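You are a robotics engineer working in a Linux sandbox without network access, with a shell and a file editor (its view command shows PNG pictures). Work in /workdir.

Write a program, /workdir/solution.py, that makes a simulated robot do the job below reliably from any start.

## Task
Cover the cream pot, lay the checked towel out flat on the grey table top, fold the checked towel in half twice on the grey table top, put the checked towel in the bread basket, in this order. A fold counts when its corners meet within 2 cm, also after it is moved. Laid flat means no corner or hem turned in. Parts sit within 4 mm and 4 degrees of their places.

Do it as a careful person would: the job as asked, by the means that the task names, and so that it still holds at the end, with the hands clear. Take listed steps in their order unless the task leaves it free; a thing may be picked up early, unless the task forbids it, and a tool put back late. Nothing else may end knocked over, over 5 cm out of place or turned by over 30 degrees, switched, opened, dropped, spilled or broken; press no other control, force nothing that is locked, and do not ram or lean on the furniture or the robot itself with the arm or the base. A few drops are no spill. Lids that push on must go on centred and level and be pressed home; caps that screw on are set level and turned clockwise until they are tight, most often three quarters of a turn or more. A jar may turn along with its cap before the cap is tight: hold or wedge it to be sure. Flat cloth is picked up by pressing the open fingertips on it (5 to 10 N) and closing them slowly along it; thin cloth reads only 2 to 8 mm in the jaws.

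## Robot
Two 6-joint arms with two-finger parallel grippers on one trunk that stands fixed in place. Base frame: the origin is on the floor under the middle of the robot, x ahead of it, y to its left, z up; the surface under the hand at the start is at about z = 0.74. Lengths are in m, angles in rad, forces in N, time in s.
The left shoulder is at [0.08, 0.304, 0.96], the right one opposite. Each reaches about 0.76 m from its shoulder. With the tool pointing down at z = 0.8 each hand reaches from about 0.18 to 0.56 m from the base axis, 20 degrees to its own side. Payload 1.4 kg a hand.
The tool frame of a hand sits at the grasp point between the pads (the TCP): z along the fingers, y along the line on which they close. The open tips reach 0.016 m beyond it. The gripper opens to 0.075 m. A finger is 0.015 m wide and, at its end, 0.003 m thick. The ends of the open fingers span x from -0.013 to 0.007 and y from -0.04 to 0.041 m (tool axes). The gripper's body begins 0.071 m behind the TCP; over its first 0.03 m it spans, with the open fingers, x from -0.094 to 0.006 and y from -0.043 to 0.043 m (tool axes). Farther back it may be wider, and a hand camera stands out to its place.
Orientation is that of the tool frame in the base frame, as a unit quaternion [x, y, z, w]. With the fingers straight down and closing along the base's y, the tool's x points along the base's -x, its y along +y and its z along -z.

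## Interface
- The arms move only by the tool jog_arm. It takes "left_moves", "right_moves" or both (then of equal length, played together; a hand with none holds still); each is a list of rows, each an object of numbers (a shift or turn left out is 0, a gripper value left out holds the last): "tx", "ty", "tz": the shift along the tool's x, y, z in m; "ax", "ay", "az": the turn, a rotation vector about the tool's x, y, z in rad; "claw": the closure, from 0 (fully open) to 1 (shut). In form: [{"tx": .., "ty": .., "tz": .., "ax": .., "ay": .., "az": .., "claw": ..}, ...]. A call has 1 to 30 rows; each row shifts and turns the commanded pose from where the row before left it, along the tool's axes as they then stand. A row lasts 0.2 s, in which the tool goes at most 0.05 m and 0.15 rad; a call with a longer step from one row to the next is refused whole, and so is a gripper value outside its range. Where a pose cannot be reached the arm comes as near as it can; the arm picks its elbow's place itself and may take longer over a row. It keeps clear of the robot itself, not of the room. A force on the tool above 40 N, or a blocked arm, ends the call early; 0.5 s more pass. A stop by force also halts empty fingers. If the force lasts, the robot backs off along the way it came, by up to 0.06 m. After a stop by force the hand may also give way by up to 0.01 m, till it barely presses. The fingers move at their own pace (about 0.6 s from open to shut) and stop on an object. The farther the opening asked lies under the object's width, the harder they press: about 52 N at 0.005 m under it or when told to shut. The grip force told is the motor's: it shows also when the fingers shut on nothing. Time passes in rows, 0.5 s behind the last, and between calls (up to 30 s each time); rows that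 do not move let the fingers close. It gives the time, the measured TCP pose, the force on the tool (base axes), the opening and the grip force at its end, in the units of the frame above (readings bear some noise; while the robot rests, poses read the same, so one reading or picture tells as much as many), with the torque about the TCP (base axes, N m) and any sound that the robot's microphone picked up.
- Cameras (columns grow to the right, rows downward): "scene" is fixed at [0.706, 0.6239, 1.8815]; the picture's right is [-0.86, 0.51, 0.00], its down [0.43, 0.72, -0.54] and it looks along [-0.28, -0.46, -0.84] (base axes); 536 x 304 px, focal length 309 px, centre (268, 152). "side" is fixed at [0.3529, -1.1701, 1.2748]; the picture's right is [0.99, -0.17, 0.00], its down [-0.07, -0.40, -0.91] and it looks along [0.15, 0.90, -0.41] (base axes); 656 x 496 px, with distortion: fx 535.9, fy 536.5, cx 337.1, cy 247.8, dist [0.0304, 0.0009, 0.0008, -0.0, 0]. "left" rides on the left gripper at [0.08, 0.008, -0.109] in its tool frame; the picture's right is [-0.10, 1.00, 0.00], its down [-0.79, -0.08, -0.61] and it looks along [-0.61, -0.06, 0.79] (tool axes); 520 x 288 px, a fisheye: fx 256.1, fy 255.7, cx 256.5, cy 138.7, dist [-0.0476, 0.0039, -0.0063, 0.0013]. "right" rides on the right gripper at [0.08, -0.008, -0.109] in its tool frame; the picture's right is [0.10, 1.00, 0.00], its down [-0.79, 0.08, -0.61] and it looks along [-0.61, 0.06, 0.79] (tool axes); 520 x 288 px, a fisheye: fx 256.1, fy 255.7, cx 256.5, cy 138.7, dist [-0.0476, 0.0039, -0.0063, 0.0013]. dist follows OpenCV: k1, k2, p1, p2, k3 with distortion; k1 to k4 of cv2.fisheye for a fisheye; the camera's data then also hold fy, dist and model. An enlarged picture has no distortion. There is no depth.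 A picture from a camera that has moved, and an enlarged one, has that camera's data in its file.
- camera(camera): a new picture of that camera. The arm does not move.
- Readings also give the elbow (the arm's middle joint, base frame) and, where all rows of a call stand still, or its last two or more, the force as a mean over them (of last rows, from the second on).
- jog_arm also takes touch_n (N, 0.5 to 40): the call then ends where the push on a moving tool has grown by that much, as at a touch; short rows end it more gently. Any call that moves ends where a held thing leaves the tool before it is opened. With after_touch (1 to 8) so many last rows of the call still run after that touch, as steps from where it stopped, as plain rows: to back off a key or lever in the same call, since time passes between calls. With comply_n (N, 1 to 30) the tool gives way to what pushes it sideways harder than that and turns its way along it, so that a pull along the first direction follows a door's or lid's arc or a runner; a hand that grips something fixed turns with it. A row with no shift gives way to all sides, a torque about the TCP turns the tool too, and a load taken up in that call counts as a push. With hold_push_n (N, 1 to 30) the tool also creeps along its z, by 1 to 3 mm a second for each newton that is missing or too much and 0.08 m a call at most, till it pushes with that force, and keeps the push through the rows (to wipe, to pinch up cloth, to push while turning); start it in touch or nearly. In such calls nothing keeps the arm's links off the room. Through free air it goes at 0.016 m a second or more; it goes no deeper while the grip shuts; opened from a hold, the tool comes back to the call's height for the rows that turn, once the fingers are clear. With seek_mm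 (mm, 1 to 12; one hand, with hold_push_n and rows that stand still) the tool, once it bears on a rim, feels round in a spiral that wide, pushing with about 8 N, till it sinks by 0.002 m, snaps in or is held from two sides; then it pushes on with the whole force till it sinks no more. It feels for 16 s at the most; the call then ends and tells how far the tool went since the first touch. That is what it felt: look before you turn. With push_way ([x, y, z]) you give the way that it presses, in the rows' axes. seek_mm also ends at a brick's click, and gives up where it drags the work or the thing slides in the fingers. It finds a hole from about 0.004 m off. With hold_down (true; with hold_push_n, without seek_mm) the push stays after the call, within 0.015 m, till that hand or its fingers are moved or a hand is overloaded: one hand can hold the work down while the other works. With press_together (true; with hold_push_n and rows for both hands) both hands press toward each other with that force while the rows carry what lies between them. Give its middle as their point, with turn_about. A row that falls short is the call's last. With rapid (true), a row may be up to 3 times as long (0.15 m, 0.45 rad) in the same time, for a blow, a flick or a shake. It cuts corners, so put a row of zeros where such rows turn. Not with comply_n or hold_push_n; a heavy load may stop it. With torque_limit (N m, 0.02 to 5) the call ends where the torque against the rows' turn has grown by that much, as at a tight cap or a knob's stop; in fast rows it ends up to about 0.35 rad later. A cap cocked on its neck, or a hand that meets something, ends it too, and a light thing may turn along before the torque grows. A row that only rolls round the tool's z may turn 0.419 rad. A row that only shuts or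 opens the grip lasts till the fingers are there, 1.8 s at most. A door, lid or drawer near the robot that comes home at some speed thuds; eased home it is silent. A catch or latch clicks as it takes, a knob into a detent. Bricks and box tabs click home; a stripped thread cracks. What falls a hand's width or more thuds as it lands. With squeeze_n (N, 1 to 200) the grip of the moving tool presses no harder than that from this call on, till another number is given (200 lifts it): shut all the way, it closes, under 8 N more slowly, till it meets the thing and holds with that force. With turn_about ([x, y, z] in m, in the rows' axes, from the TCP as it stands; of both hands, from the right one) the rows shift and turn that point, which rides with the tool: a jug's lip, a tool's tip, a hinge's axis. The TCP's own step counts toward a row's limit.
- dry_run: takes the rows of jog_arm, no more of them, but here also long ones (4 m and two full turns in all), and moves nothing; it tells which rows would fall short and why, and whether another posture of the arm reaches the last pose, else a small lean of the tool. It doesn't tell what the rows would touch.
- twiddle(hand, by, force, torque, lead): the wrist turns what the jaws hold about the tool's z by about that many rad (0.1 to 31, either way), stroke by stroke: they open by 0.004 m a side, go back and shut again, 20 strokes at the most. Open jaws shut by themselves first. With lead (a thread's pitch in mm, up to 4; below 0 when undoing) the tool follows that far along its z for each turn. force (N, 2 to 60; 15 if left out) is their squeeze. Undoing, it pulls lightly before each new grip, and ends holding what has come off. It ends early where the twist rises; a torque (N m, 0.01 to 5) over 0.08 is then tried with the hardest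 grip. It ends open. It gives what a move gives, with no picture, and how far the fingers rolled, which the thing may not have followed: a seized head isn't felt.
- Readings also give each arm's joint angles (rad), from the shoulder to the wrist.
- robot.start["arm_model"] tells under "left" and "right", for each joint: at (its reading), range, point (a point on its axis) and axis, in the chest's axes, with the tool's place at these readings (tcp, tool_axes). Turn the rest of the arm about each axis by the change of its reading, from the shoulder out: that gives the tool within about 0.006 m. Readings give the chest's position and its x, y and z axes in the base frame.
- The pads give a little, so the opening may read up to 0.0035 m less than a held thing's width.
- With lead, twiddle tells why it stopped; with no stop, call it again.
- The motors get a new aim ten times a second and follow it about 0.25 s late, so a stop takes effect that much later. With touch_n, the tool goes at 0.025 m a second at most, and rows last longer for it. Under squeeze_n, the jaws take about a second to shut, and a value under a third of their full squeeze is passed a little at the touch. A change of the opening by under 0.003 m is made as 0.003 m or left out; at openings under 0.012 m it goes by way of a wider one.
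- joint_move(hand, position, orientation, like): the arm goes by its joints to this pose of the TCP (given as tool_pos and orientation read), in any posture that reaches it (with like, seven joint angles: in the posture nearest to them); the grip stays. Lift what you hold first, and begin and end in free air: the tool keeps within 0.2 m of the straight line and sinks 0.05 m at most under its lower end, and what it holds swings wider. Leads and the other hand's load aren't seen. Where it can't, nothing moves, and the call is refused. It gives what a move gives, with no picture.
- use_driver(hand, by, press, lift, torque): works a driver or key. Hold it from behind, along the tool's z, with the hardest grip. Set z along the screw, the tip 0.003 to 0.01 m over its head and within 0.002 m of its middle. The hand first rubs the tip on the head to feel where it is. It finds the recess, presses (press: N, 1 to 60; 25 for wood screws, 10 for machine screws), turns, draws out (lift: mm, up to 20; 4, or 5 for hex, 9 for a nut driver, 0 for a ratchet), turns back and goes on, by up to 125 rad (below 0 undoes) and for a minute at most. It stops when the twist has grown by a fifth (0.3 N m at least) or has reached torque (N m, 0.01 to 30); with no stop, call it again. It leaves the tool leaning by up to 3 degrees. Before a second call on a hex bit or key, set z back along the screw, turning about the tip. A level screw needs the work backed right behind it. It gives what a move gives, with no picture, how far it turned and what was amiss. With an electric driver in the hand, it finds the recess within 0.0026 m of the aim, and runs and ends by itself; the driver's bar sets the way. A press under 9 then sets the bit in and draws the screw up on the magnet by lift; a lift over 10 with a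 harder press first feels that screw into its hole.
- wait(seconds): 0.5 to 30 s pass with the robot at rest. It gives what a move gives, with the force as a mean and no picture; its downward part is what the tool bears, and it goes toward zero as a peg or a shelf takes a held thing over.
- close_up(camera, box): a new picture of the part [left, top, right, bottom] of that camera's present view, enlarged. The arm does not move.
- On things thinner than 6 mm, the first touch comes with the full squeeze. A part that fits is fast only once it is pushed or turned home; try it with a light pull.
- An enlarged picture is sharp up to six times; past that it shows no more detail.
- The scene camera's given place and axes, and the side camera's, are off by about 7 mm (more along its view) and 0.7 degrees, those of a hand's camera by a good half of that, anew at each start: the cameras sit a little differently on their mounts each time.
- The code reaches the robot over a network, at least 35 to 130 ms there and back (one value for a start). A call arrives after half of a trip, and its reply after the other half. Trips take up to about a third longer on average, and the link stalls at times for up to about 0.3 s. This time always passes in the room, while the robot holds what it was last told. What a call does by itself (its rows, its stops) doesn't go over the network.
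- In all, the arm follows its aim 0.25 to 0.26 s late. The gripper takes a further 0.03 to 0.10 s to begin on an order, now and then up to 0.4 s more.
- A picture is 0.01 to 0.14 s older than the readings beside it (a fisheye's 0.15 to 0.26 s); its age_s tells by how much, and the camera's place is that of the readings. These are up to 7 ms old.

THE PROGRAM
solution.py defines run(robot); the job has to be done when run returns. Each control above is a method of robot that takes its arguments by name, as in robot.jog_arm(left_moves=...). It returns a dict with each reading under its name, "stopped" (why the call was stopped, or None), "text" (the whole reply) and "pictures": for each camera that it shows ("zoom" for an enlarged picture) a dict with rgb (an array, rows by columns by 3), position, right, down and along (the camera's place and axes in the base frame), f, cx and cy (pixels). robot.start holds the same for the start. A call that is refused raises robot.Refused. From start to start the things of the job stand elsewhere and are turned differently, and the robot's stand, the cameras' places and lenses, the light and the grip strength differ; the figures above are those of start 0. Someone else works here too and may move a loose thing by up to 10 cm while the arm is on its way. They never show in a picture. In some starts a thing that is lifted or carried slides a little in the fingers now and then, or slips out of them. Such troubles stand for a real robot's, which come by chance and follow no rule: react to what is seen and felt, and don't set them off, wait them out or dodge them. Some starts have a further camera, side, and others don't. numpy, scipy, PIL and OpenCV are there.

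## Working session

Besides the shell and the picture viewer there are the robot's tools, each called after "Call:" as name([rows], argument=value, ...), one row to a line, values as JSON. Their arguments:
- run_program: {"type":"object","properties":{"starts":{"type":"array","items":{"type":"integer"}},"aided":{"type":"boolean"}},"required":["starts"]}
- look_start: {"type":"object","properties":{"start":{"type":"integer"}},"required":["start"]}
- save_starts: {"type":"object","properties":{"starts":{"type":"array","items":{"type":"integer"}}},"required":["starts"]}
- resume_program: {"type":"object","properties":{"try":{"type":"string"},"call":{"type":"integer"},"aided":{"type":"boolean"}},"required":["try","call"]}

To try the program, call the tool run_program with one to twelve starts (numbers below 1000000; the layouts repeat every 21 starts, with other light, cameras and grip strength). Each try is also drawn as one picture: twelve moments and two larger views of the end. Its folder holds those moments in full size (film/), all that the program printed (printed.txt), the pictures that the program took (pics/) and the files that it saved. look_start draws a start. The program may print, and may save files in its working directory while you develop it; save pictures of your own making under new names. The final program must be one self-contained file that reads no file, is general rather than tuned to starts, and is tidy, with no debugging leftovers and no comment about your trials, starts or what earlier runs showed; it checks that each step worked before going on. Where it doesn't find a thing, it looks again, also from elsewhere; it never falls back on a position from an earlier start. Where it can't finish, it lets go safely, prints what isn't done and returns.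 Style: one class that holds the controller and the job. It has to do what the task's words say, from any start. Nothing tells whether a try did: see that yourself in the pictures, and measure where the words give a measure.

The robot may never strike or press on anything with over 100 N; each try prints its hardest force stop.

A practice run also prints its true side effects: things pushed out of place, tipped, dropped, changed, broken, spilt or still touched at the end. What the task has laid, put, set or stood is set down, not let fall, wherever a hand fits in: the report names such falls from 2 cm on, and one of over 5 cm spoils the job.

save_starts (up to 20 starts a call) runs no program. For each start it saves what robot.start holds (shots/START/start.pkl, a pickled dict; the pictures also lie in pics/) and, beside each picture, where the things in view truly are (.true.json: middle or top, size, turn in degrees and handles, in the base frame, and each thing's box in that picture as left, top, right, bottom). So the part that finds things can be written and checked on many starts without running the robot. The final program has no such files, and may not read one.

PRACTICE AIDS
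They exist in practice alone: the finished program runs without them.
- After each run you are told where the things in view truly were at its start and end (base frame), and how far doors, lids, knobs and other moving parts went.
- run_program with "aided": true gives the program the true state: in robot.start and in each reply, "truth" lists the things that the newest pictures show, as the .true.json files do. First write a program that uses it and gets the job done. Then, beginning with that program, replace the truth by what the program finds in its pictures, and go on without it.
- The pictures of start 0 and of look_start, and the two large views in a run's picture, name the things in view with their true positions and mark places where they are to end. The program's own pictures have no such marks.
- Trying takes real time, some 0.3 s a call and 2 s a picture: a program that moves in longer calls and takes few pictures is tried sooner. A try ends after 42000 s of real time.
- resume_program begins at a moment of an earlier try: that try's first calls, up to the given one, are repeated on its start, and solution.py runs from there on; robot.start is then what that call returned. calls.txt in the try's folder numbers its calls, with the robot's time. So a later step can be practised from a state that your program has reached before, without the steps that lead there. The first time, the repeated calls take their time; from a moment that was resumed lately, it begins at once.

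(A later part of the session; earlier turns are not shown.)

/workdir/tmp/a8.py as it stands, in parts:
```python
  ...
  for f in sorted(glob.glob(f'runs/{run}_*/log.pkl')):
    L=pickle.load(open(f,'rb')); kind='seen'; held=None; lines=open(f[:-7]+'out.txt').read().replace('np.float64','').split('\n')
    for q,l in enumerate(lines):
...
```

View /workdir/tmp/m.png

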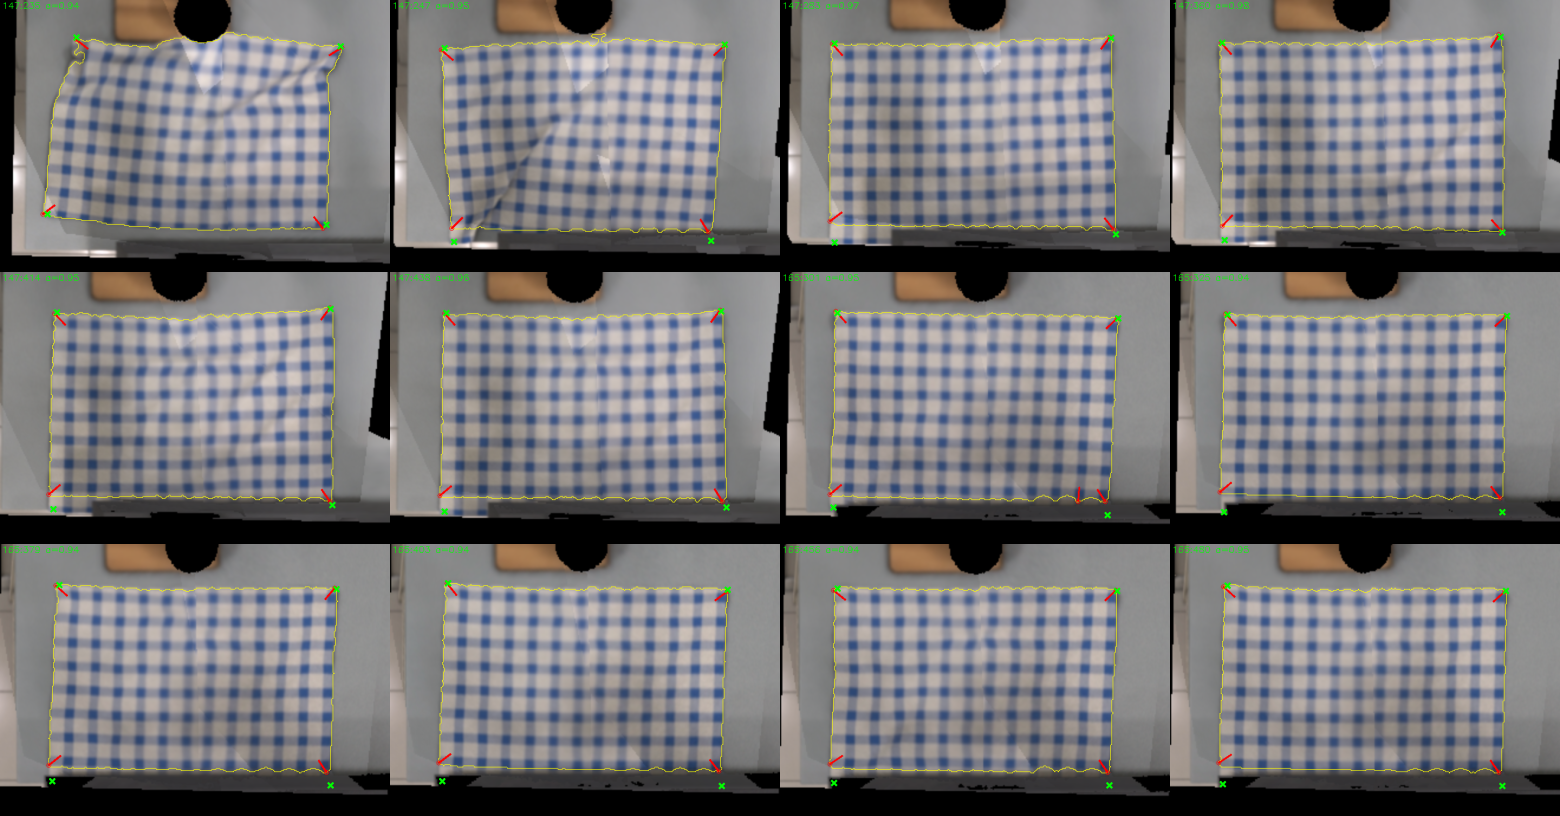

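```bash
cd /workdir; for s in 165 147; do grep -E 'board \[|slide|dragged|TRUE sides|LAY' runs/067_start$s/out.txt | sed 's/array//g; s/np.float64//g' | cut -c1-250 | sed -n '1p;16,44p'; done
```

```text
[25 20s 121r] board [0.532 0.23  0.   ] -0.01143682088100999 True
[207 327s 1906r] slide {'left': (([ 0.456,  0.417,  0.74 , -0.024,  0.   ,  0.   ]), ([ 0.126, -0.005])), 'right': (([ 0.446, -0.007,  0.74 , -0.024,  0.05 ,  0.   ]), ([ 0.097, -0.001]))}
[211 338s 1947r] dragged {'left': (([ 0.109, -0.001, -0.   ]), [-4.8, -0.1, 6.3]), 'right': (([0.084, 0.003, 0.001]), [-4.8, -1.3, 7.2])}
[219 344s 1974r]   TRUE sides [209. 470. 185. 468.] z [1. 1. 6. 2.] x [ -28.  -30. -215. -237.]
[236 376s 2270r] LAY 0.429 toward
[248 388s 2354r]   TRUE sides [188. 471.  92. 342.] z [1. 1. 3. 2.] x [ -44. -146. -195. -227.]
[265 424s 2567r] LAY 0.429 away
[277 439s 2671r]   TRUE sides [281. 458. 267. 466.] z [14.  3.  2.  7.] x [ -25.   -5. -272. -305.]
[277 439s 2672r] slide {'left': (([ 0.193,  0.401,  0.74 , -0.062, -0.55 ,  0.   ]), ([-0.06 , -0.002])), 'right': (([ 0.198, -0.003,  0.74 , -0.062, -0.6  ,  0.   ]), ([-0.051, -0.   ]))}
[281 451s 2736r] dragged {'left': (([-0.082, -0.008,  0.009]), [4.4, 0.0, 12.4]), 'right': (([-0.053,  0.   ,  0.01 ]), [4.2, 0.1, 11.0])}
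[289 459s 2775r]   TRUE sides [334. 475. 270. 458.] z [1. 6. 1. 7.] x [ -32.  -83. -353. -366.]
[289 459s 2775r] slide {'left': (([ 0.458,  0.401,  0.74 , -0.024,  0.   ,  0.   ]), ([0.059, 0.001])), 'right': (([ 0.445, -0.022,  0.74 , -0.024,  0.   ,  0.   ]), ([ 0.014, -0.003]))}
[293 469s 2839r] dragged {'left': (([ 0.042,  0.002, -0.   ]), [-1.9, -0.1, 6.4]), 'right': (([ 0.003, -0.002,  0.001]), [-2.9, -0.9, 8.3])}
[301 476s 2873r]   TRUE sides [334. 474. 329. 464.] z [1. 7. 3. 8.] x [ -30.  -32. -361. -363.]
[301 476s 2875r] slide {'left': (([ 0.187,  0.414,  0.74 , -0.029, -0.6  ,  0.   ]), ([-0.031,  0.002])), 'right': (([ 0.195, -0.013,  0.74 , -0.029, -0.6  ,  0.   ]), ([-0.037,  0.006]))}
[305 488s 2931r] dragged {'left': (([-0.044, -0.004,  0.01 ]), [3.7, -0.2, 12.0]), 'right': (([-0.042,  0.003,  0.01 ]), [4.6, -0.2, 10.3])}
[313 495s 2971r]   TRUE sides [306. 476. 315. 458.] z [  1.   7. -31. -47.] x [ -76.  -74. -387. -377.]
[313 495s 2971r] slide {'left': (([ 0.452,  0.406,  0.74 , -0.024,  0.   ,  0.   ]), ([ 0.051, -0.   ])), 'right': (([ 0.446, -0.023,  0.74 , -0.024,  0.   ,  0.   ]), ([ 0.058, -0.002]))}
[317 506s 3028r] dragged {'left': (([ 0.034,  0.   , -0.001]), [-3.8, -0.7, 8.1]), 'right': (([0.047, 0.001, 0.001]), [-5.1, -0.8, 6.6])}
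[325 512s 3058r]   TRUE sides [332. 472. 334. 471.] z [1. 7. 4. 8.] x [ -30.  -39. -373. -362.]
[343 549s 3360r] LAY 0.424 away
[355 565s 3451r]   TRUE sides [266. 473. 280. 471.] z [4. 1. 4. 8.] x [ -36.  -24. -303. -302.]
[355 565s 3453r] slide {'left': (([ 0.185,  0.409,  0.74 , -0.055, -0.6  ,  0.   ]), ([-0.053,  0.004])), 'right': (([ 0.192, -0.014,  0.74 , -0.055, -0.6  ,  0.   ]), ([-0.068, -0.01 ]))}
[359 576s 3500r] dragged {'left': (([-0.068, -0.002,  0.01 ]), [4.5, -0.8, 12.1]), 'right': (([-0.068, -0.004,  0.01 ]), [5.4, 1.6, 11.6])}
[367 584s 3533r]   TRUE sides [285. 477. 293. 462.] z [ 3.  1.  4. -1.] x [ -95.  -76. -369. -378.]
[367 584s 3533r] slide {'left': (([ 0.456,  0.385,  0.74 , -0.024,  0.   ,  0.   ]), ([ 0.057, -0.001])), 'right': (([ 0.447, -0.038,  0.74 , -0.024,  0.   ,  0.   ]), ([ 0.076, -0.002]))}
[371 594s 3572r] dragged {'left': (([ 0.04 , -0.001, -0.001]), [-4.7, 0.3, 7.8]), 'right': (([0.061, 0.001, 0.001]), [-6.0, -2.3, 7.4])}
[379 601s 3601r]   TRUE sides [332. 469. 332. 470.] z [4. 1. 5. 8.] x [ -29.  -33. -366. -362.]
[379 601s 3603r] slide {'left': (([ 0.194,  0.391,  0.74 , -0.017, -0.55 ,  0.   ]), ([-0.034, -0.005])), 'right': (([ 0.196, -0.03 ,  0.74 , -0.017, -0.6  ,  0.   ]), ([-0.036,  0.002]))}
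[383 613s 3668r] dragged {'left': (([-0.056, -0.012,  0.009]), [5.0, -0.8, 11.1]), 'right': (([-0.042,  0.   ,  0.01 ]), [3.6, 0.1, 10.3])}
[25 21s 109r] board [ 0.53   0.329 -0.018] -0.011437927026636907 True
[263 412s 2476r] dragged {'left': (([-0.049,  0.004,  0.004]), [2.9, -0.9, 11.5]), 'right': (([-0.024, -0.013,  0.004]), [3.8, 3.0, 9.8])}
[271 420s 2513r]   TRUE sides [335. 473. 299. 473.] z [  1.   1. -49.   2.] x [ -39.  -82. -376. -373.]
[271 420s 2513r] slide {'left': (([ 0.454,  0.504,  0.74 , -0.02 ,  0.   ,  0.   ]), ([ 0.063, -0.001])), 'right': (([ 0.444,  0.075,  0.74 , -0.02 ,  0.35 ,  0.   ]), ([ 0.021, -0.001]))}
[275 430s 2554r] dragged {'left': (([ 0.046, -0.001, -0.007]), [-5.3, -1.5, 8.8]), 'right': (([ 0.027,  0.005, -0.002]), [-3.5, -3.8, 5.7])}
[283 437s 2584r]   TRUE sides [332. 468. 337. 477.] z [1. 1. 1. 9.] x [ -16.  -35. -372. -347.]
[300 476s 2910r] LAY 0.435 away
[312 493s 3027r]   TRUE sides [250. 448. 308. 473.] z [ 1. 18.  2. 10.] x [ -22.   -5. -312. -272.]
[312 493s 3028r] slide {'left': (([ 0.186,  0.48 ,  0.74 , -0.082, -0.5  ,  0.   ]), ([-0.028, -0.013])), 'right': (([ 0.183,  0.093,  0.74 , -0.082, -0.6  ,  0.   ]), ([-0.085,  0.015]))}
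[316 504s 3086r] dragged {'left': (([-0.049, -0.013,  0.003]), [2.9, 0.3, 9.2]), 'right': (([-0.08 ,  0.028,  0.003]), [4.3, 0.1, 8.8])}
[324 513s 3125r]   TRUE sides [283. 475. 331. 433.] z [ 4.  1.  1. 10.] x [ -82.  -25. -356. -362.]
[324 513s 3125r] slide {'left': (([ 0.451,  0.481,  0.74 , -0.02 ,  0.   ,  0.   ]), ([0.008, 0.001])), 'right': (([ 0.45 ,  0.055,  0.74 , -0.02 ,  0.3  ,  0.   ]), ([ 0.065, -0.003]))}
[328 523s 3170r] dragged {'left': (([-0.004, -0.002, -0.007]), [-1.5, -1.4, 7.5]), 'right': (([ 0.069,  0.003, -0.003]), [-4.3, -2.8, 7.1])}
[336 530s 3201r]   TRUE sides [333. 457. 331. 465.] z [ 7.  1.  2. 10.] x [ -10.  -25. -356. -343.]
[336 530s 3201r] slide {'left': (([ 0.17 ,  0.468,  0.74 ,  0.017, -0.6  ,  0.   ]), ([-0.026, -0.019]))}
[340 541s 3249r] dragged {'left': (([-0.04 , -0.017,  0.004]), [3.1, 1.8, 10.6])}
[348 548s 3282r]   TRUE sides [332. 474. 328. 436.] z [ 6.  1. -4. 10.] x [ -12.  -72. -396. -343.]
[348 548s 3282r] slide {'left': (([ 0.456,  0.496,  0.74 , -0.02 ,  0.   ,  0.   ]), ([0.055, 0.001])), 'right': (([ 0.442,  0.068,  0.74 , -0.02 ,  0.3  ,  0.   ]), ([-0.007, -0.002]))}
[352 558s 3333r] dragged {'left': (([ 0.039,  0.001, -0.007]), [-4.8, -1.7, 8.6]), 'right': (([ 0.001,  0.001, -0.002]), [0.6, 0.7, 9.0])}
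[360 565s 3369r]   TRUE sides [332. 471. 334. 470.] z [ 6.  1.  2. 10.] x [ -11.  -32. -366. -343.]
[378 605s 3626r] LAY 0.421 away
[390 622s 3760r]   TRUE sides [290. 465. 327. 473.] z [1. 1. 1. 8.] x [  -2.   -7. -334. -292.]
[390 622s 3760r] slide {'left': (([ 0.177,  0.47 ,  0.74 , -0.009, -0.55 ,  0.   ]), ([-0.013, -0.012])), 'right': (([ 0.182,  0.057,  0.74 , -0.009, -0.6  ,  0.   ]), ([-0.047, -0.006]))}
[394 632s 3815r] dragged {'left': (([-0.034, -0.012,  0.003]), [1.9, 1.8, 9.0]), 'right': (([-0.047, -0.001,  0.003]), [4.2, 2.5, 10.3])}
[402 640s 3852r]   TRUE sides [296. 475. 331. 472.] z [ 1.  1.  1. 10.] x [ -52.  -30. -362. -347.]
[402 640s 3852r] slide {'left': (([ 0.451,  0.468,  0.74 , -0.02 ,  0.   ,  0.   ]), ([0.014, 0.   ])), 'right': (([ 0.446,  0.039,  0.74 , -0.02 ,  0.25 ,  0.   ]), ([ 0.034, -0.001]))}
[406 651s 3895r] dragged {'left': (([-0.001, -0.002, -0.007]), [-3.8, -1.3, 9.3]), 'right': (([ 0.036,  0.001, -0.003]), [-3.2, -2.1, 6.6])}
[414 658s 3925r]   TRUE sides [332. 463. 333. 471.] z [ 1.  1.  1. 10.] x [ -15.  -31. -364. -347.]
[414 658s 3926r] slide {'left': (([ 0.173,  0.46 ,  0.74 ,  0.009, -0.6  ,  0.   ]), ([-0.033, -0.013])), 'right': (([ 0.186,  0.046,  0.74 ,  0.009, -0.6  ,  0.   ]), ([-0.024,  0.007]))}
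[418 669s 3972r] dragged {'left': (([-0.047, -0.013,  0.004]), [3.8, 2.1, 12.7]), 'right': (([-0.027,  0.006,  0.004]), [3.9, 0.6, 9.8])}
```

```bash
cd /workdir && wc -l src/*.py && cat src/00_head.py src/10_motion.py
```

```text
  221 src/00_head.py
  179 src/10_motion.py
  137 src/20_camera.py
  141 src/25_things.py
  121 src/30_sight.py
  143 src/35_lid.py
  396 src/40_towel.py
  271 src/50_fold.py
   42 src/devtail.py
 1651 total
"""Cover the cream pot, lay the towel out flat, fold it twice and put it in the bread basket.

A place of a hand is six numbers: x, y, z of its fingertips, the heading (the way its camera
faces, seen from above) and the lean of the fingers toward that heading and to the left of it.
"""
import contextlib
import itertools
from types import SimpleNamespace

import cv2
import numpy as np
from scipy import ndimage
from scipy.optimize import least_squares
from scipy.spatial.transform import Rotation

HANDS = ("left", "right")
OTHER = {"left": "right", "right": "left"}
SIDE = {"left": 1.0, "right": -1.0}
UP = np.array([0.0, 0.0, 1.0])
STEPS = ("cover the pot", "lay the towel flat", "fold it twice", "put it in the basket")
SETBACKS = (RuntimeError, ValueError, IndexError)
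TIME_LIMIT = 1500

# The robot.
SHOULDER = {"left": np.array([0.06, 0.3, 0.96]), "right": np.array([0.06, -0.3, 0.96])}
SHOULDER_OUT, UPPER_ARM, FOREARM, FOREARM_BEND, WRIST = 0.02, 0.264, 0.2522, 0.2402, 0.074
WRIST_TO_TCP = np.array([0.044, 0.0, 0.1663])
JOINT_LOW = np.array([-2.4, -1.4, 0.78, -1.42, -1.4, -1.95])
JOINT_HIGH = np.array([2.4, 1.95, 2.95, 1.42, 1.4, 1.95])
POINTING_DOWN = np.diag([-1.0, 1.0, -1.0])
FULL_OPENING = 0.075
FINGERTIP = np.array([0.003, 0.0, 0.016])
BULGES = np.array([[0.085, 0.0, -0.16], [0.085, 0.0, -0.11], [0.0, 0.06, -0.055], [0.0, -0.06, -0.055], [-0.044, 0.0, -0.24],
                   [-0.094, 0.03, -0.071], [-0.094, -0.03, -0.071]])
UNDERSIDE = np.array([[x, y, z] for x, z in ((-0.094, -0.071), (-0.06, -0.065), (-0.03, -0.025), (0.0, -0.071), (0.1, -0.11))
                      for y in (-0.04, 0.0, 0.04)])
TRUNK_FRONT, TRUNK_TOP = 0.19, 0.93
WIDE_BOX = [90, 0, 430, 200]
FINGER_PEAKS = np.array([[0.0055, -0.0397, 0.016], [0.0055, 0.0397, 0.016]])

# The things.
TABLE_Z = 0.74
TOWEL_LONG, TOWEL_SHORT, CHECK = 0.47, 0.33, 0.0394
INSET, CREASE_BITE = 0.021, 0.05
HEAP_HANG, CORNER_HANG, HEM_HANG, DIAGONAL_HANG = 0.41, 0.555, 0.3, 0.22
LEAST_SPAN, HEM_SPAN, DIAGONAL_SPAN = 0.37, 0.445, 0.55
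BASKET_HALF, BASKET_TOP = np.array([0.1525, 0.1175]), 0.785
TABLE_HALF, BOARD_HALF = np.array([0.345, 0.595]), np.array([0.047, 0.095])
SIGNS = np.array([[1, 1], [1, -1], [-1, -1], [-1, 1]])

# The pot and its lid: rings of (radius, height) from where the two meet. A pose is x, y, z and two tilts.
POT = ((0.0365, -0.05), (0.037, -0.002), (0.036, 0.0))
LID = ((0.029, -0.007), (0.037, 0.0005), (0.0368, 0.0025), (0.011, 0.027), (0.0085, 0.03))
LID_ON_POT = POT[:1] + LID[1:]
LID_IN_HAND = ((0.011, 0.03), (0.0305, -0.007), *LID[1:3])
POT_RIM, KNOB = 0.803, 0.023

# The map of the table: a grid of points in the base frame.
CELL = 0.002
GRID = np.stack(np.meshgrid(np.arange(0, 1, CELL), np.arange(-1, 1, CELL), indexing="ij"), -1)


def turn(vector):
    """Rotation matrix of a rotation vector."""
    return cv2.Rodrigues(np.asarray(vector, float))[0]


def turn_between(first, second):
    """Rotation vector, in the axes of the first orientation, that leads to the second."""
    return Rotation.from_matrix(first.T @ second).as_rotvec()


def norm(vectors):
    return np.linalg.norm(vectors, axis=-1)


def unit(vectors):
    return vectors / (norm(vectors)[..., None] + 1e-12)


def bearing(vector):
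    return np.arctan2(vector[1], vector[0])


def way(angle):
    return np.array([np.cos(angle), np.sin(angle)])


def wrap(angle):
    return (angle + np.pi) % (2 * np.pi) - np.pi


def at_height(points, z):
    points = np.asarray(points, float)[..., :2]
    return np.concatenate([points, np.full(points.shape[:-1] + (1,), z)], -1)


def across(vector):
    return np.array([-vector[1], vector[0]])


def place_at(point, height, heading, lean=0.0, cant=0.0):
    """The place at some height over a point of the table."""
    return np.r_[point[:2], TABLE_Z + height, heading, lean, cant]


def slanted(point, height, heading, slant):
    """The place at which the fingers slant by so much along the base's x and y."""
    return place_at(point, height, heading, *(slant @ np.c_[way(heading), across(way(heading))]))


def shifted(place, step=(0, 0), rise=0.0):
    return place + np.r_[step, rise, 0, 0, 0]


def rolled(place, angle):
    """A place without cant, rolled about its heading."""
    heading, lean = place[3:5]
    return np.r_[place[:3], heading - lean * np.tan(angle / 2), lean * np.cos(angle) / np.sinc(angle / np.pi), angle]


def axes_at(place):
    return turn(place[3] * UP) @ turn([place[5], -place[4], 0]) @ POINTING_DOWN


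def outside(pose, half, points):
    """How far points lie outside a rectangle with this middle and turn, seen from above."""
    return (abs((points[..., :2] - pose[:2]) @ np.c_[way(pose[2]), across(way(pose[2]))]) - half).max(-1)


def round_body(shape, pose):
    """Points on the rings of a round thing."""
    ring = way(np.linspace(0, 2 * np.pi, 48, endpoint=False)).T
    return pose[:3] + np.array([at_height(radius * ring, z) for radius, z in shape]) @ turn([*pose[3:], 0]).T


def silhouette(view, points):
    """The pixels of a view that a convex thing with these points covers."""
    pixels = project(view, points).reshape(-1, 2).clip(-3000, 3000).astype(np.int32)
    return cv2.fillConvexPoly(np.zeros(view["rgb"].shape[:2], np.uint8), cv2.convexHull(pixels), 1) > 0


def disc(radius):
    """A round window on the map."""
    return cv2.getStructuringElement(cv2.MORPH_ELLIPSE, (2 * round(radius / CELL) + 1,) * 2)


def on_map(values, points):
    return ndimage.map_coordinates(values, np.moveaxis((points - GRID[0, 0]) / CELL, -1, 0), order=0)


def tool_pose(hand, joints):
    """Forward kinematics: position and axes of the tool."""
    swing, shoulder, elbow, pitch, sideways, roll = joints
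    slopes = np.array([shoulder, shoulder + elbow - FOREARM_BEND, shoulder + elbow + pitch])
    links = np.array([UPPER_ARM, FOREARM, WRIST])
    plane = turn(swing * UP)
    axes = plane @ turn([0, slopes[2], 0]) @ turn([-sideways, 0, 0]) @ turn(roll * UP)
    wrist = plane @ [SHOULDER_OUT + links @ np.sin(slopes), 0, links @ np.cos(slopes)]
    return SHOULDER[hand] + wrist + axes @ WRIST_TO_TCP, axes


def joint_angles(hand, position, axes):
    """Inverse kinematics; beyond its reach the arm comes out straight."""
    wrist = position - axes @ WRIST_TO_TCP - SHOULDER[hand]
    swing = bearing(wrist)
    local = turn(-swing * UP) @ axes
    slope = np.arctan2(local[0, 2], local[2, 2]) % (2 * np.pi)
    unrolled = np.array([np.cos(slope), 0, -np.sin(slope)]) @ local
    out = np.hypot(*wrist[:2]) - SHOULDER_OUT - WRIST * np.sin(slope)
    high = wrist[2] - WRIST * np.cos(slope)
    bend = np.arccos(np.clip((out**2 + high**2 - UPPER_ARM**2 - FOREARM**2) / (2 * UPPER_ARM * FOREARM), -1, 1))
    shoulder = np.arctan2(out, high) - np.arctan2(FOREARM * np.sin(bend), UPPER_ARM + FOREARM * np.cos(bend))
    elbow = bend + FOREARM_BEND
    return np.array([swing, shoulder, elbow, slope - shoulder - elbow,
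                     np.arcsin(np.clip(local[1, 2], -1, 1)), -bearing(unrolled)])


def project(view, points):
    """Pixels at which points of the room appear in a view; points behind it land far outside."""
    x, y, z = np.moveaxis((np.asarray(points, float) - view["position"]) @ view["axes"], -1, 0)
    if view.get("model") == "fisheye":
        radius = np.hypot(x, y) + 1e-9
        angle = np.minimum(np.arctan2(radius, z), 1.4)
        scale = angle * np.polyval([*view["dist"][::-1], 1], angle**2) / radius
    else:
        scale = 1 / np.maximum(z, 1e-3)
    return np.stack([view["cx"] + view["f"] * x * scale, view["cy"] + view.get("fy", view["f"]) * y * scale], -1) - 0.5


def sight_lines(view, pixels):
    """Unit directions, in the camera's axes, in which pixels look."""
    flat = (np.asarray(pixels, float) + 0.5 - [view["cx"], view["cy"]]) / [view["f"], view.get("fy", view["f"])]
    radius = norm(flat)[..., None]
    angle = np.arctan(radius)
    if view.get("model") == "fisheye":
        for _ in range(8):
            angle = radius / np.polyval([*view["dist"][::-1], 1], angle**2)
    return np.concatenate([unit(flat) * np.sin(angle), np.cos(angle)], -1)


class TowelJob:
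    """The controller of both arms and the job that it does with them."""

    def __init__(self, robot):
        self.robot = robot
        self.state, self.done = robot.start, 0
        self.joint_error = {hand: np.zeros(6) for hand in HANDS}
        self.base_error = {hand: np.zeros(3) for hand in HANDS}
        self.aimed = {hand: self.reading(hand) for hand in HANDS}
        self.place = {hand: np.r_[position + axes @ FINGERTIP, bearing(-axes[:, 0]), 0, 0]
                      for hand, (position, axes) in self.aimed.items()}
        self.table_middle, self.table_turn, self.centre, self.lane = None, 0.0, 0.0, 0.0
        self.pot = self.lid = self.basket = self.basket_edge = self.board = self.board_edge = None
        self.told_mount, self.mount, self.backward, self.floor = {}, {}, {}, {}
        for hand, (position, axes) in self.aimed.items():
            picture = robot.start["pictures"][hand]
            self.told_mount[hand] = self.mount[hand] = (
                (picture["position"] - position) @ axes,
                axes.T @ np.c_[picture["right"], picture["down"], picture["along"]])

    def reading(self, hand):
        return (np.array(self.state[hand + "_tool_pos"]),
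                Rotation.from_quat(self.state[hand + "_orientation"]).as_matrix())

    def opening(self, hand):
        return self.state[hand + "_grip_width"]

    def corrected(self, hand, position, axes, sign=1):
        """The true pose for a reading of the tool or, with sign -1, the reading for a true pose."""
        shift = self.base_error[hand]
        joints = joint_angles(hand, position - shift * (sign < 0), axes)
        moved, axes = tool_pose(hand, joints + sign * self.joint_error[hand])
        return position + moved - tool_pose(hand, joints)[0] + sign * shift, axes

    def pose(self, hand):
        return self.corrected(hand, *self.reading(hand))

    def fingertips(self, hand):
        position, axes = self.pose(hand)
        return position + axes @ FINGERTIP

    def in_reach(self, hand, point, axes):
        """Whether the fingertips can be at a point with the joints in range and the hand clear of things."""
        position = point - axes @ FINGERTIP - self.base_error[hand]
        joints = joint_angles(hand, position, axes) - self.joint_error[hand]
        bulges = position + BULGES @ axes.T
        underside = np.maximum(point, [-9, -9, TABLE_Z]) + (UNDERSIDE - FINGERTIP) @ axes.T
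        return bool((joints > JOINT_LOW).all() and (joints < JOINT_HIGH).all()
                    and (bulges[:, 0] + np.maximum(bulges[:, 2] - TRUNK_TOP, 0) > TRUNK_FRONT).all()
                    and (underside[:, 2] > self.skyline(underside)).all())

    def skyline(self, points):
        """How high the covered pot and the basket's rim stand at some points, with a margin."""
        heights = np.zeros(len(points))
        if self.pot is not None and self.covered():
            heights = np.interp(norm(points[:, :2] - self.pot[:2]), [0.025, 0.05, 0.07], [0.845, 0.822, 0.7])
        if self.basket is not None:
            heights = np.maximum(heights, (abs(self.off_basket(points)) < 0.02) * (BASKET_TOP + 0.005))
        return heights

    def off_basket(self, points):
        return outside(self.basket, BASKET_HALF, points)

    def orientation(self, hand, place, slack=2.0):
        """The tool's axes at a place, tilted by up to slack outward or toward the trunk as the reach needs."""
        axes = axes_at(place)
        outward = np.r_[way(bearing(place[:2] - SHOULDER[hand][:2]) - np.pi / 2), 0]
        for extra in np.arange(0, slack + 0.01, 0.025):
            for tilted in (turn(outward * extra) @ axes, turn([0, min(extra, 0.8), 0]) @ axes):
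                if self.in_reach(hand, place[:3], tilted):
                    return tilted
        return None

    def tilt_needed(self, hand, place):
        axes = self.orientation(hand, place)
        return np.inf if axes is None else np.arccos(np.clip(-axes[2, 2], -1, 1))

    def command(self, hand, place):
        """The reading of the tool that puts the hand at a place or, too near the trunk, a little ahead of it."""
        for ahead in np.arange(6) * 0.01:
            axes = self.orientation(hand, shifted(place, (ahead, 0)))
            if axes is not None:
                return self.corrected(hand, place[:3] + [ahead, 0, 0] - axes @ FINGERTIP, axes, -1)
        raise RuntimeError(f"the {hand} hand cannot reach {place[:3].round(2)}")

    def move(self, routes, pace=0.048, claw=None, rest=0, **options):
        """Take one or both hands, in step, along lists of places."""
        routes = {hand: np.vstack([self.place[hand], route]) for hand, route in routes.items()}
        legs = np.diff(list(routes.values()), axis=1)
        counts = np.maximum(norm(legs[..., :3]) / pace, norm(legs[..., 3:]) / max(0.135, 2.8 * pace)).max(0).astype(int) + 1
        marks = np.concatenate([leg + np.arange(1, count + 1) / count for leg, count in enumerate(counts)])
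        paths = {}
        for hand, route in routes.items():
            places = np.array([np.interp(marks, range(len(route)), column) for column in route.T]).T
            paths[hand] = [self.command(hand, place) for place in places]
            paths[hand] += paths[hand][-1:] * rest
        for hand, route in routes.items():
            self.place[hand] = route[-1].copy()
        self.follow(paths, claw, **options)

    def follow(self, paths, claw=None, **options):
        """Send poses, in terms of the readings, as rows; claw is one closure or one for each pose."""
        count = len(next(iter(paths.values())))
        claws = [None] * count if claw is None else np.broadcast_to(claw, count)
        rows, stride = {hand: [] for hand in paths}, 3 if options.get("rapid") else 1
        for index in range(count):
            steps = {hand: (path[index][0] - self.aimed[hand][0], turn_between(self.aimed[hand][1], path[index][1]))
                     for hand, path in paths.items()}
            parts = int(max(max(norm(shift) / 0.0498, norm(spin) / 0.148) for shift, spin in steps.values()) / stride) + 1
            for hand, (shift, spin) in steps.items():
                for part in range(parts):
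                    step = np.r_[shift @ self.aimed[hand][1] @ turn(spin * part / parts), spin] / parts
                    row = dict(zip(("tx", "ty", "tz", "ax", "ay", "az"), step.round(6).tolist()))
                    rows[hand].append(row if claws[index] is None else {**row, "claw": float(claws[index])})
                self.aimed[hand] = paths[hand][index]
        for first in range(0, len(rows[hand]), 30):
            self.state = self.robot.jog_arm(**{hand + "_moves": rows[hand][first:first + 30] for hand in rows}, **options)
            if self.state["stopped"] or "out of reach" in self.state["text"]:
                for hand in paths:
                    self.take_stock(hand)
                raise RuntimeError(f"a move fell short ({self.state['stopped'] or 'out of reach'})")
        for hand in paths:
            if self.place[hand][2] > TABLE_Z:
                self.track(hand)

    def take_stock(self, hand):
        """Start anew from where a hand has come to rest."""
        axes = self.pose(hand)[1]
        outward = bearing(self.fingertips(hand)[:2] - SHOULDER[hand][:2])
        heading = outward + wrap(bearing(axes[:, 1]) - np.pi / 2 - outward)
        self.aimed[hand] = self.reading(hand)
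        self.place[hand] = np.r_[self.fingertips(hand), heading, np.arctan2(axes[:2, 2] @ way(heading), -axes[2, 2]), 0]

    def track(self, hand):
        """Draw the believed command toward the reading: sag and pressing set the two apart unseen."""
        position, axes = self.reading(hand)
        shift, spin = self.aimed[hand][0] - position, turn_between(axes, self.aimed[hand][1])
        self.aimed[hand] = (position + np.clip(0.8 * shift, -0.005, 0.005), axes @ turn(np.clip(0.8 * spin, -0.02, 0.02)))

    def settle(self, hands, within=0.002, tries=3):
        """Make up for the joints' friction till the hands are at their places."""
        for _ in range(tries):
            paths = {}
            for hand in hands:
                wanted, (position, axes) = self.command(hand, self.place[hand]), self.reading(hand)
                if norm(wanted[0] - position) > within:
                    paths[hand] = [(self.aimed[hand][0] + wanted[0] - position,
                                    wanted[1] @ axes.T @ self.aimed[hand][1])] * 2
            if not paths:
                return
            self.follow(paths)

    def nudge(self, steps, pace=0.012, **options):
        """Shift hands by a step each in short rows, keeping what settling has made up."""
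        shares = np.linspace(0, 1, int(max(map(norm, steps.values())) / pace) + 2)[1:]
        paths = {}
        for hand, step in steps.items():
            position, axes = self.aimed[hand]
            self.place[hand][:3] += step
            paths[hand] = [(position + share * step, axes) for share in shares]
        self.follow(paths, **options)

    def lift(self, hands, height, **options):
        self.move({hand: [shifted(self.place[hand], rise=height)] for hand in hands}, **options)

    def grip(self, hands, width):
        """Set the jaws, also where the arm falls short of its pose."""
        with contextlib.suppress(RuntimeError):
            self.follow({hand: [self.aimed[hand]] for hand in hands}, 1 - width / FULL_OPENING)

    def spot(self, ahead, aside):
        """A point on the table, measured from its middle away from the robot and to the left."""
        return self.table_middle + ahead * way(self.table_turn) + aside * across(way(self.table_turn))

    def on_table(self, points):
        """The reverse of spot."""
        return (points[..., :2] - self.table_middle) @ np.c_[way(self.table_turn), across(way(self.table_turn))]

    def abreast(self, x):
        """How far ahead of the table's middle a point lies that is x ahead of the robot."""
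        return self.on_table(np.array([x, 0.0]))[0]

    def station(self, hand, ahead, aside, height, heading=None, lean=0.0):
        """A place over the table. The hand faces away from its shoulder or, as far as the wrist rolls, a given way."""
        point = self.spot(ahead, aside)
        outward = bearing(point - SHOULDER[hand][:2])
        roll = 0 if heading is None else np.clip(self.table_turn + heading - outward, -1.65, 1.65)
        return place_at(point, height, outward + roll, lean)

    def park(self, hand):
        """Take an empty hand up and out of the other's way."""
        aside = place_at([0.3, 0.42 * SIDE[hand]], 0.28, 0.3 * SIDE[hand], 0.2)
        if norm(self.place[hand] - aside) > 0.001:
            self.move({hand: [self.raised(hand), aside]}, claw=0)

    def raised(self, hand):
        """The place over a hand at which it is clear of everything on the table."""
        return shifted(self.place[hand], rise=max(TABLE_Z + 0.13 - self.place[hand][2], 0))
```

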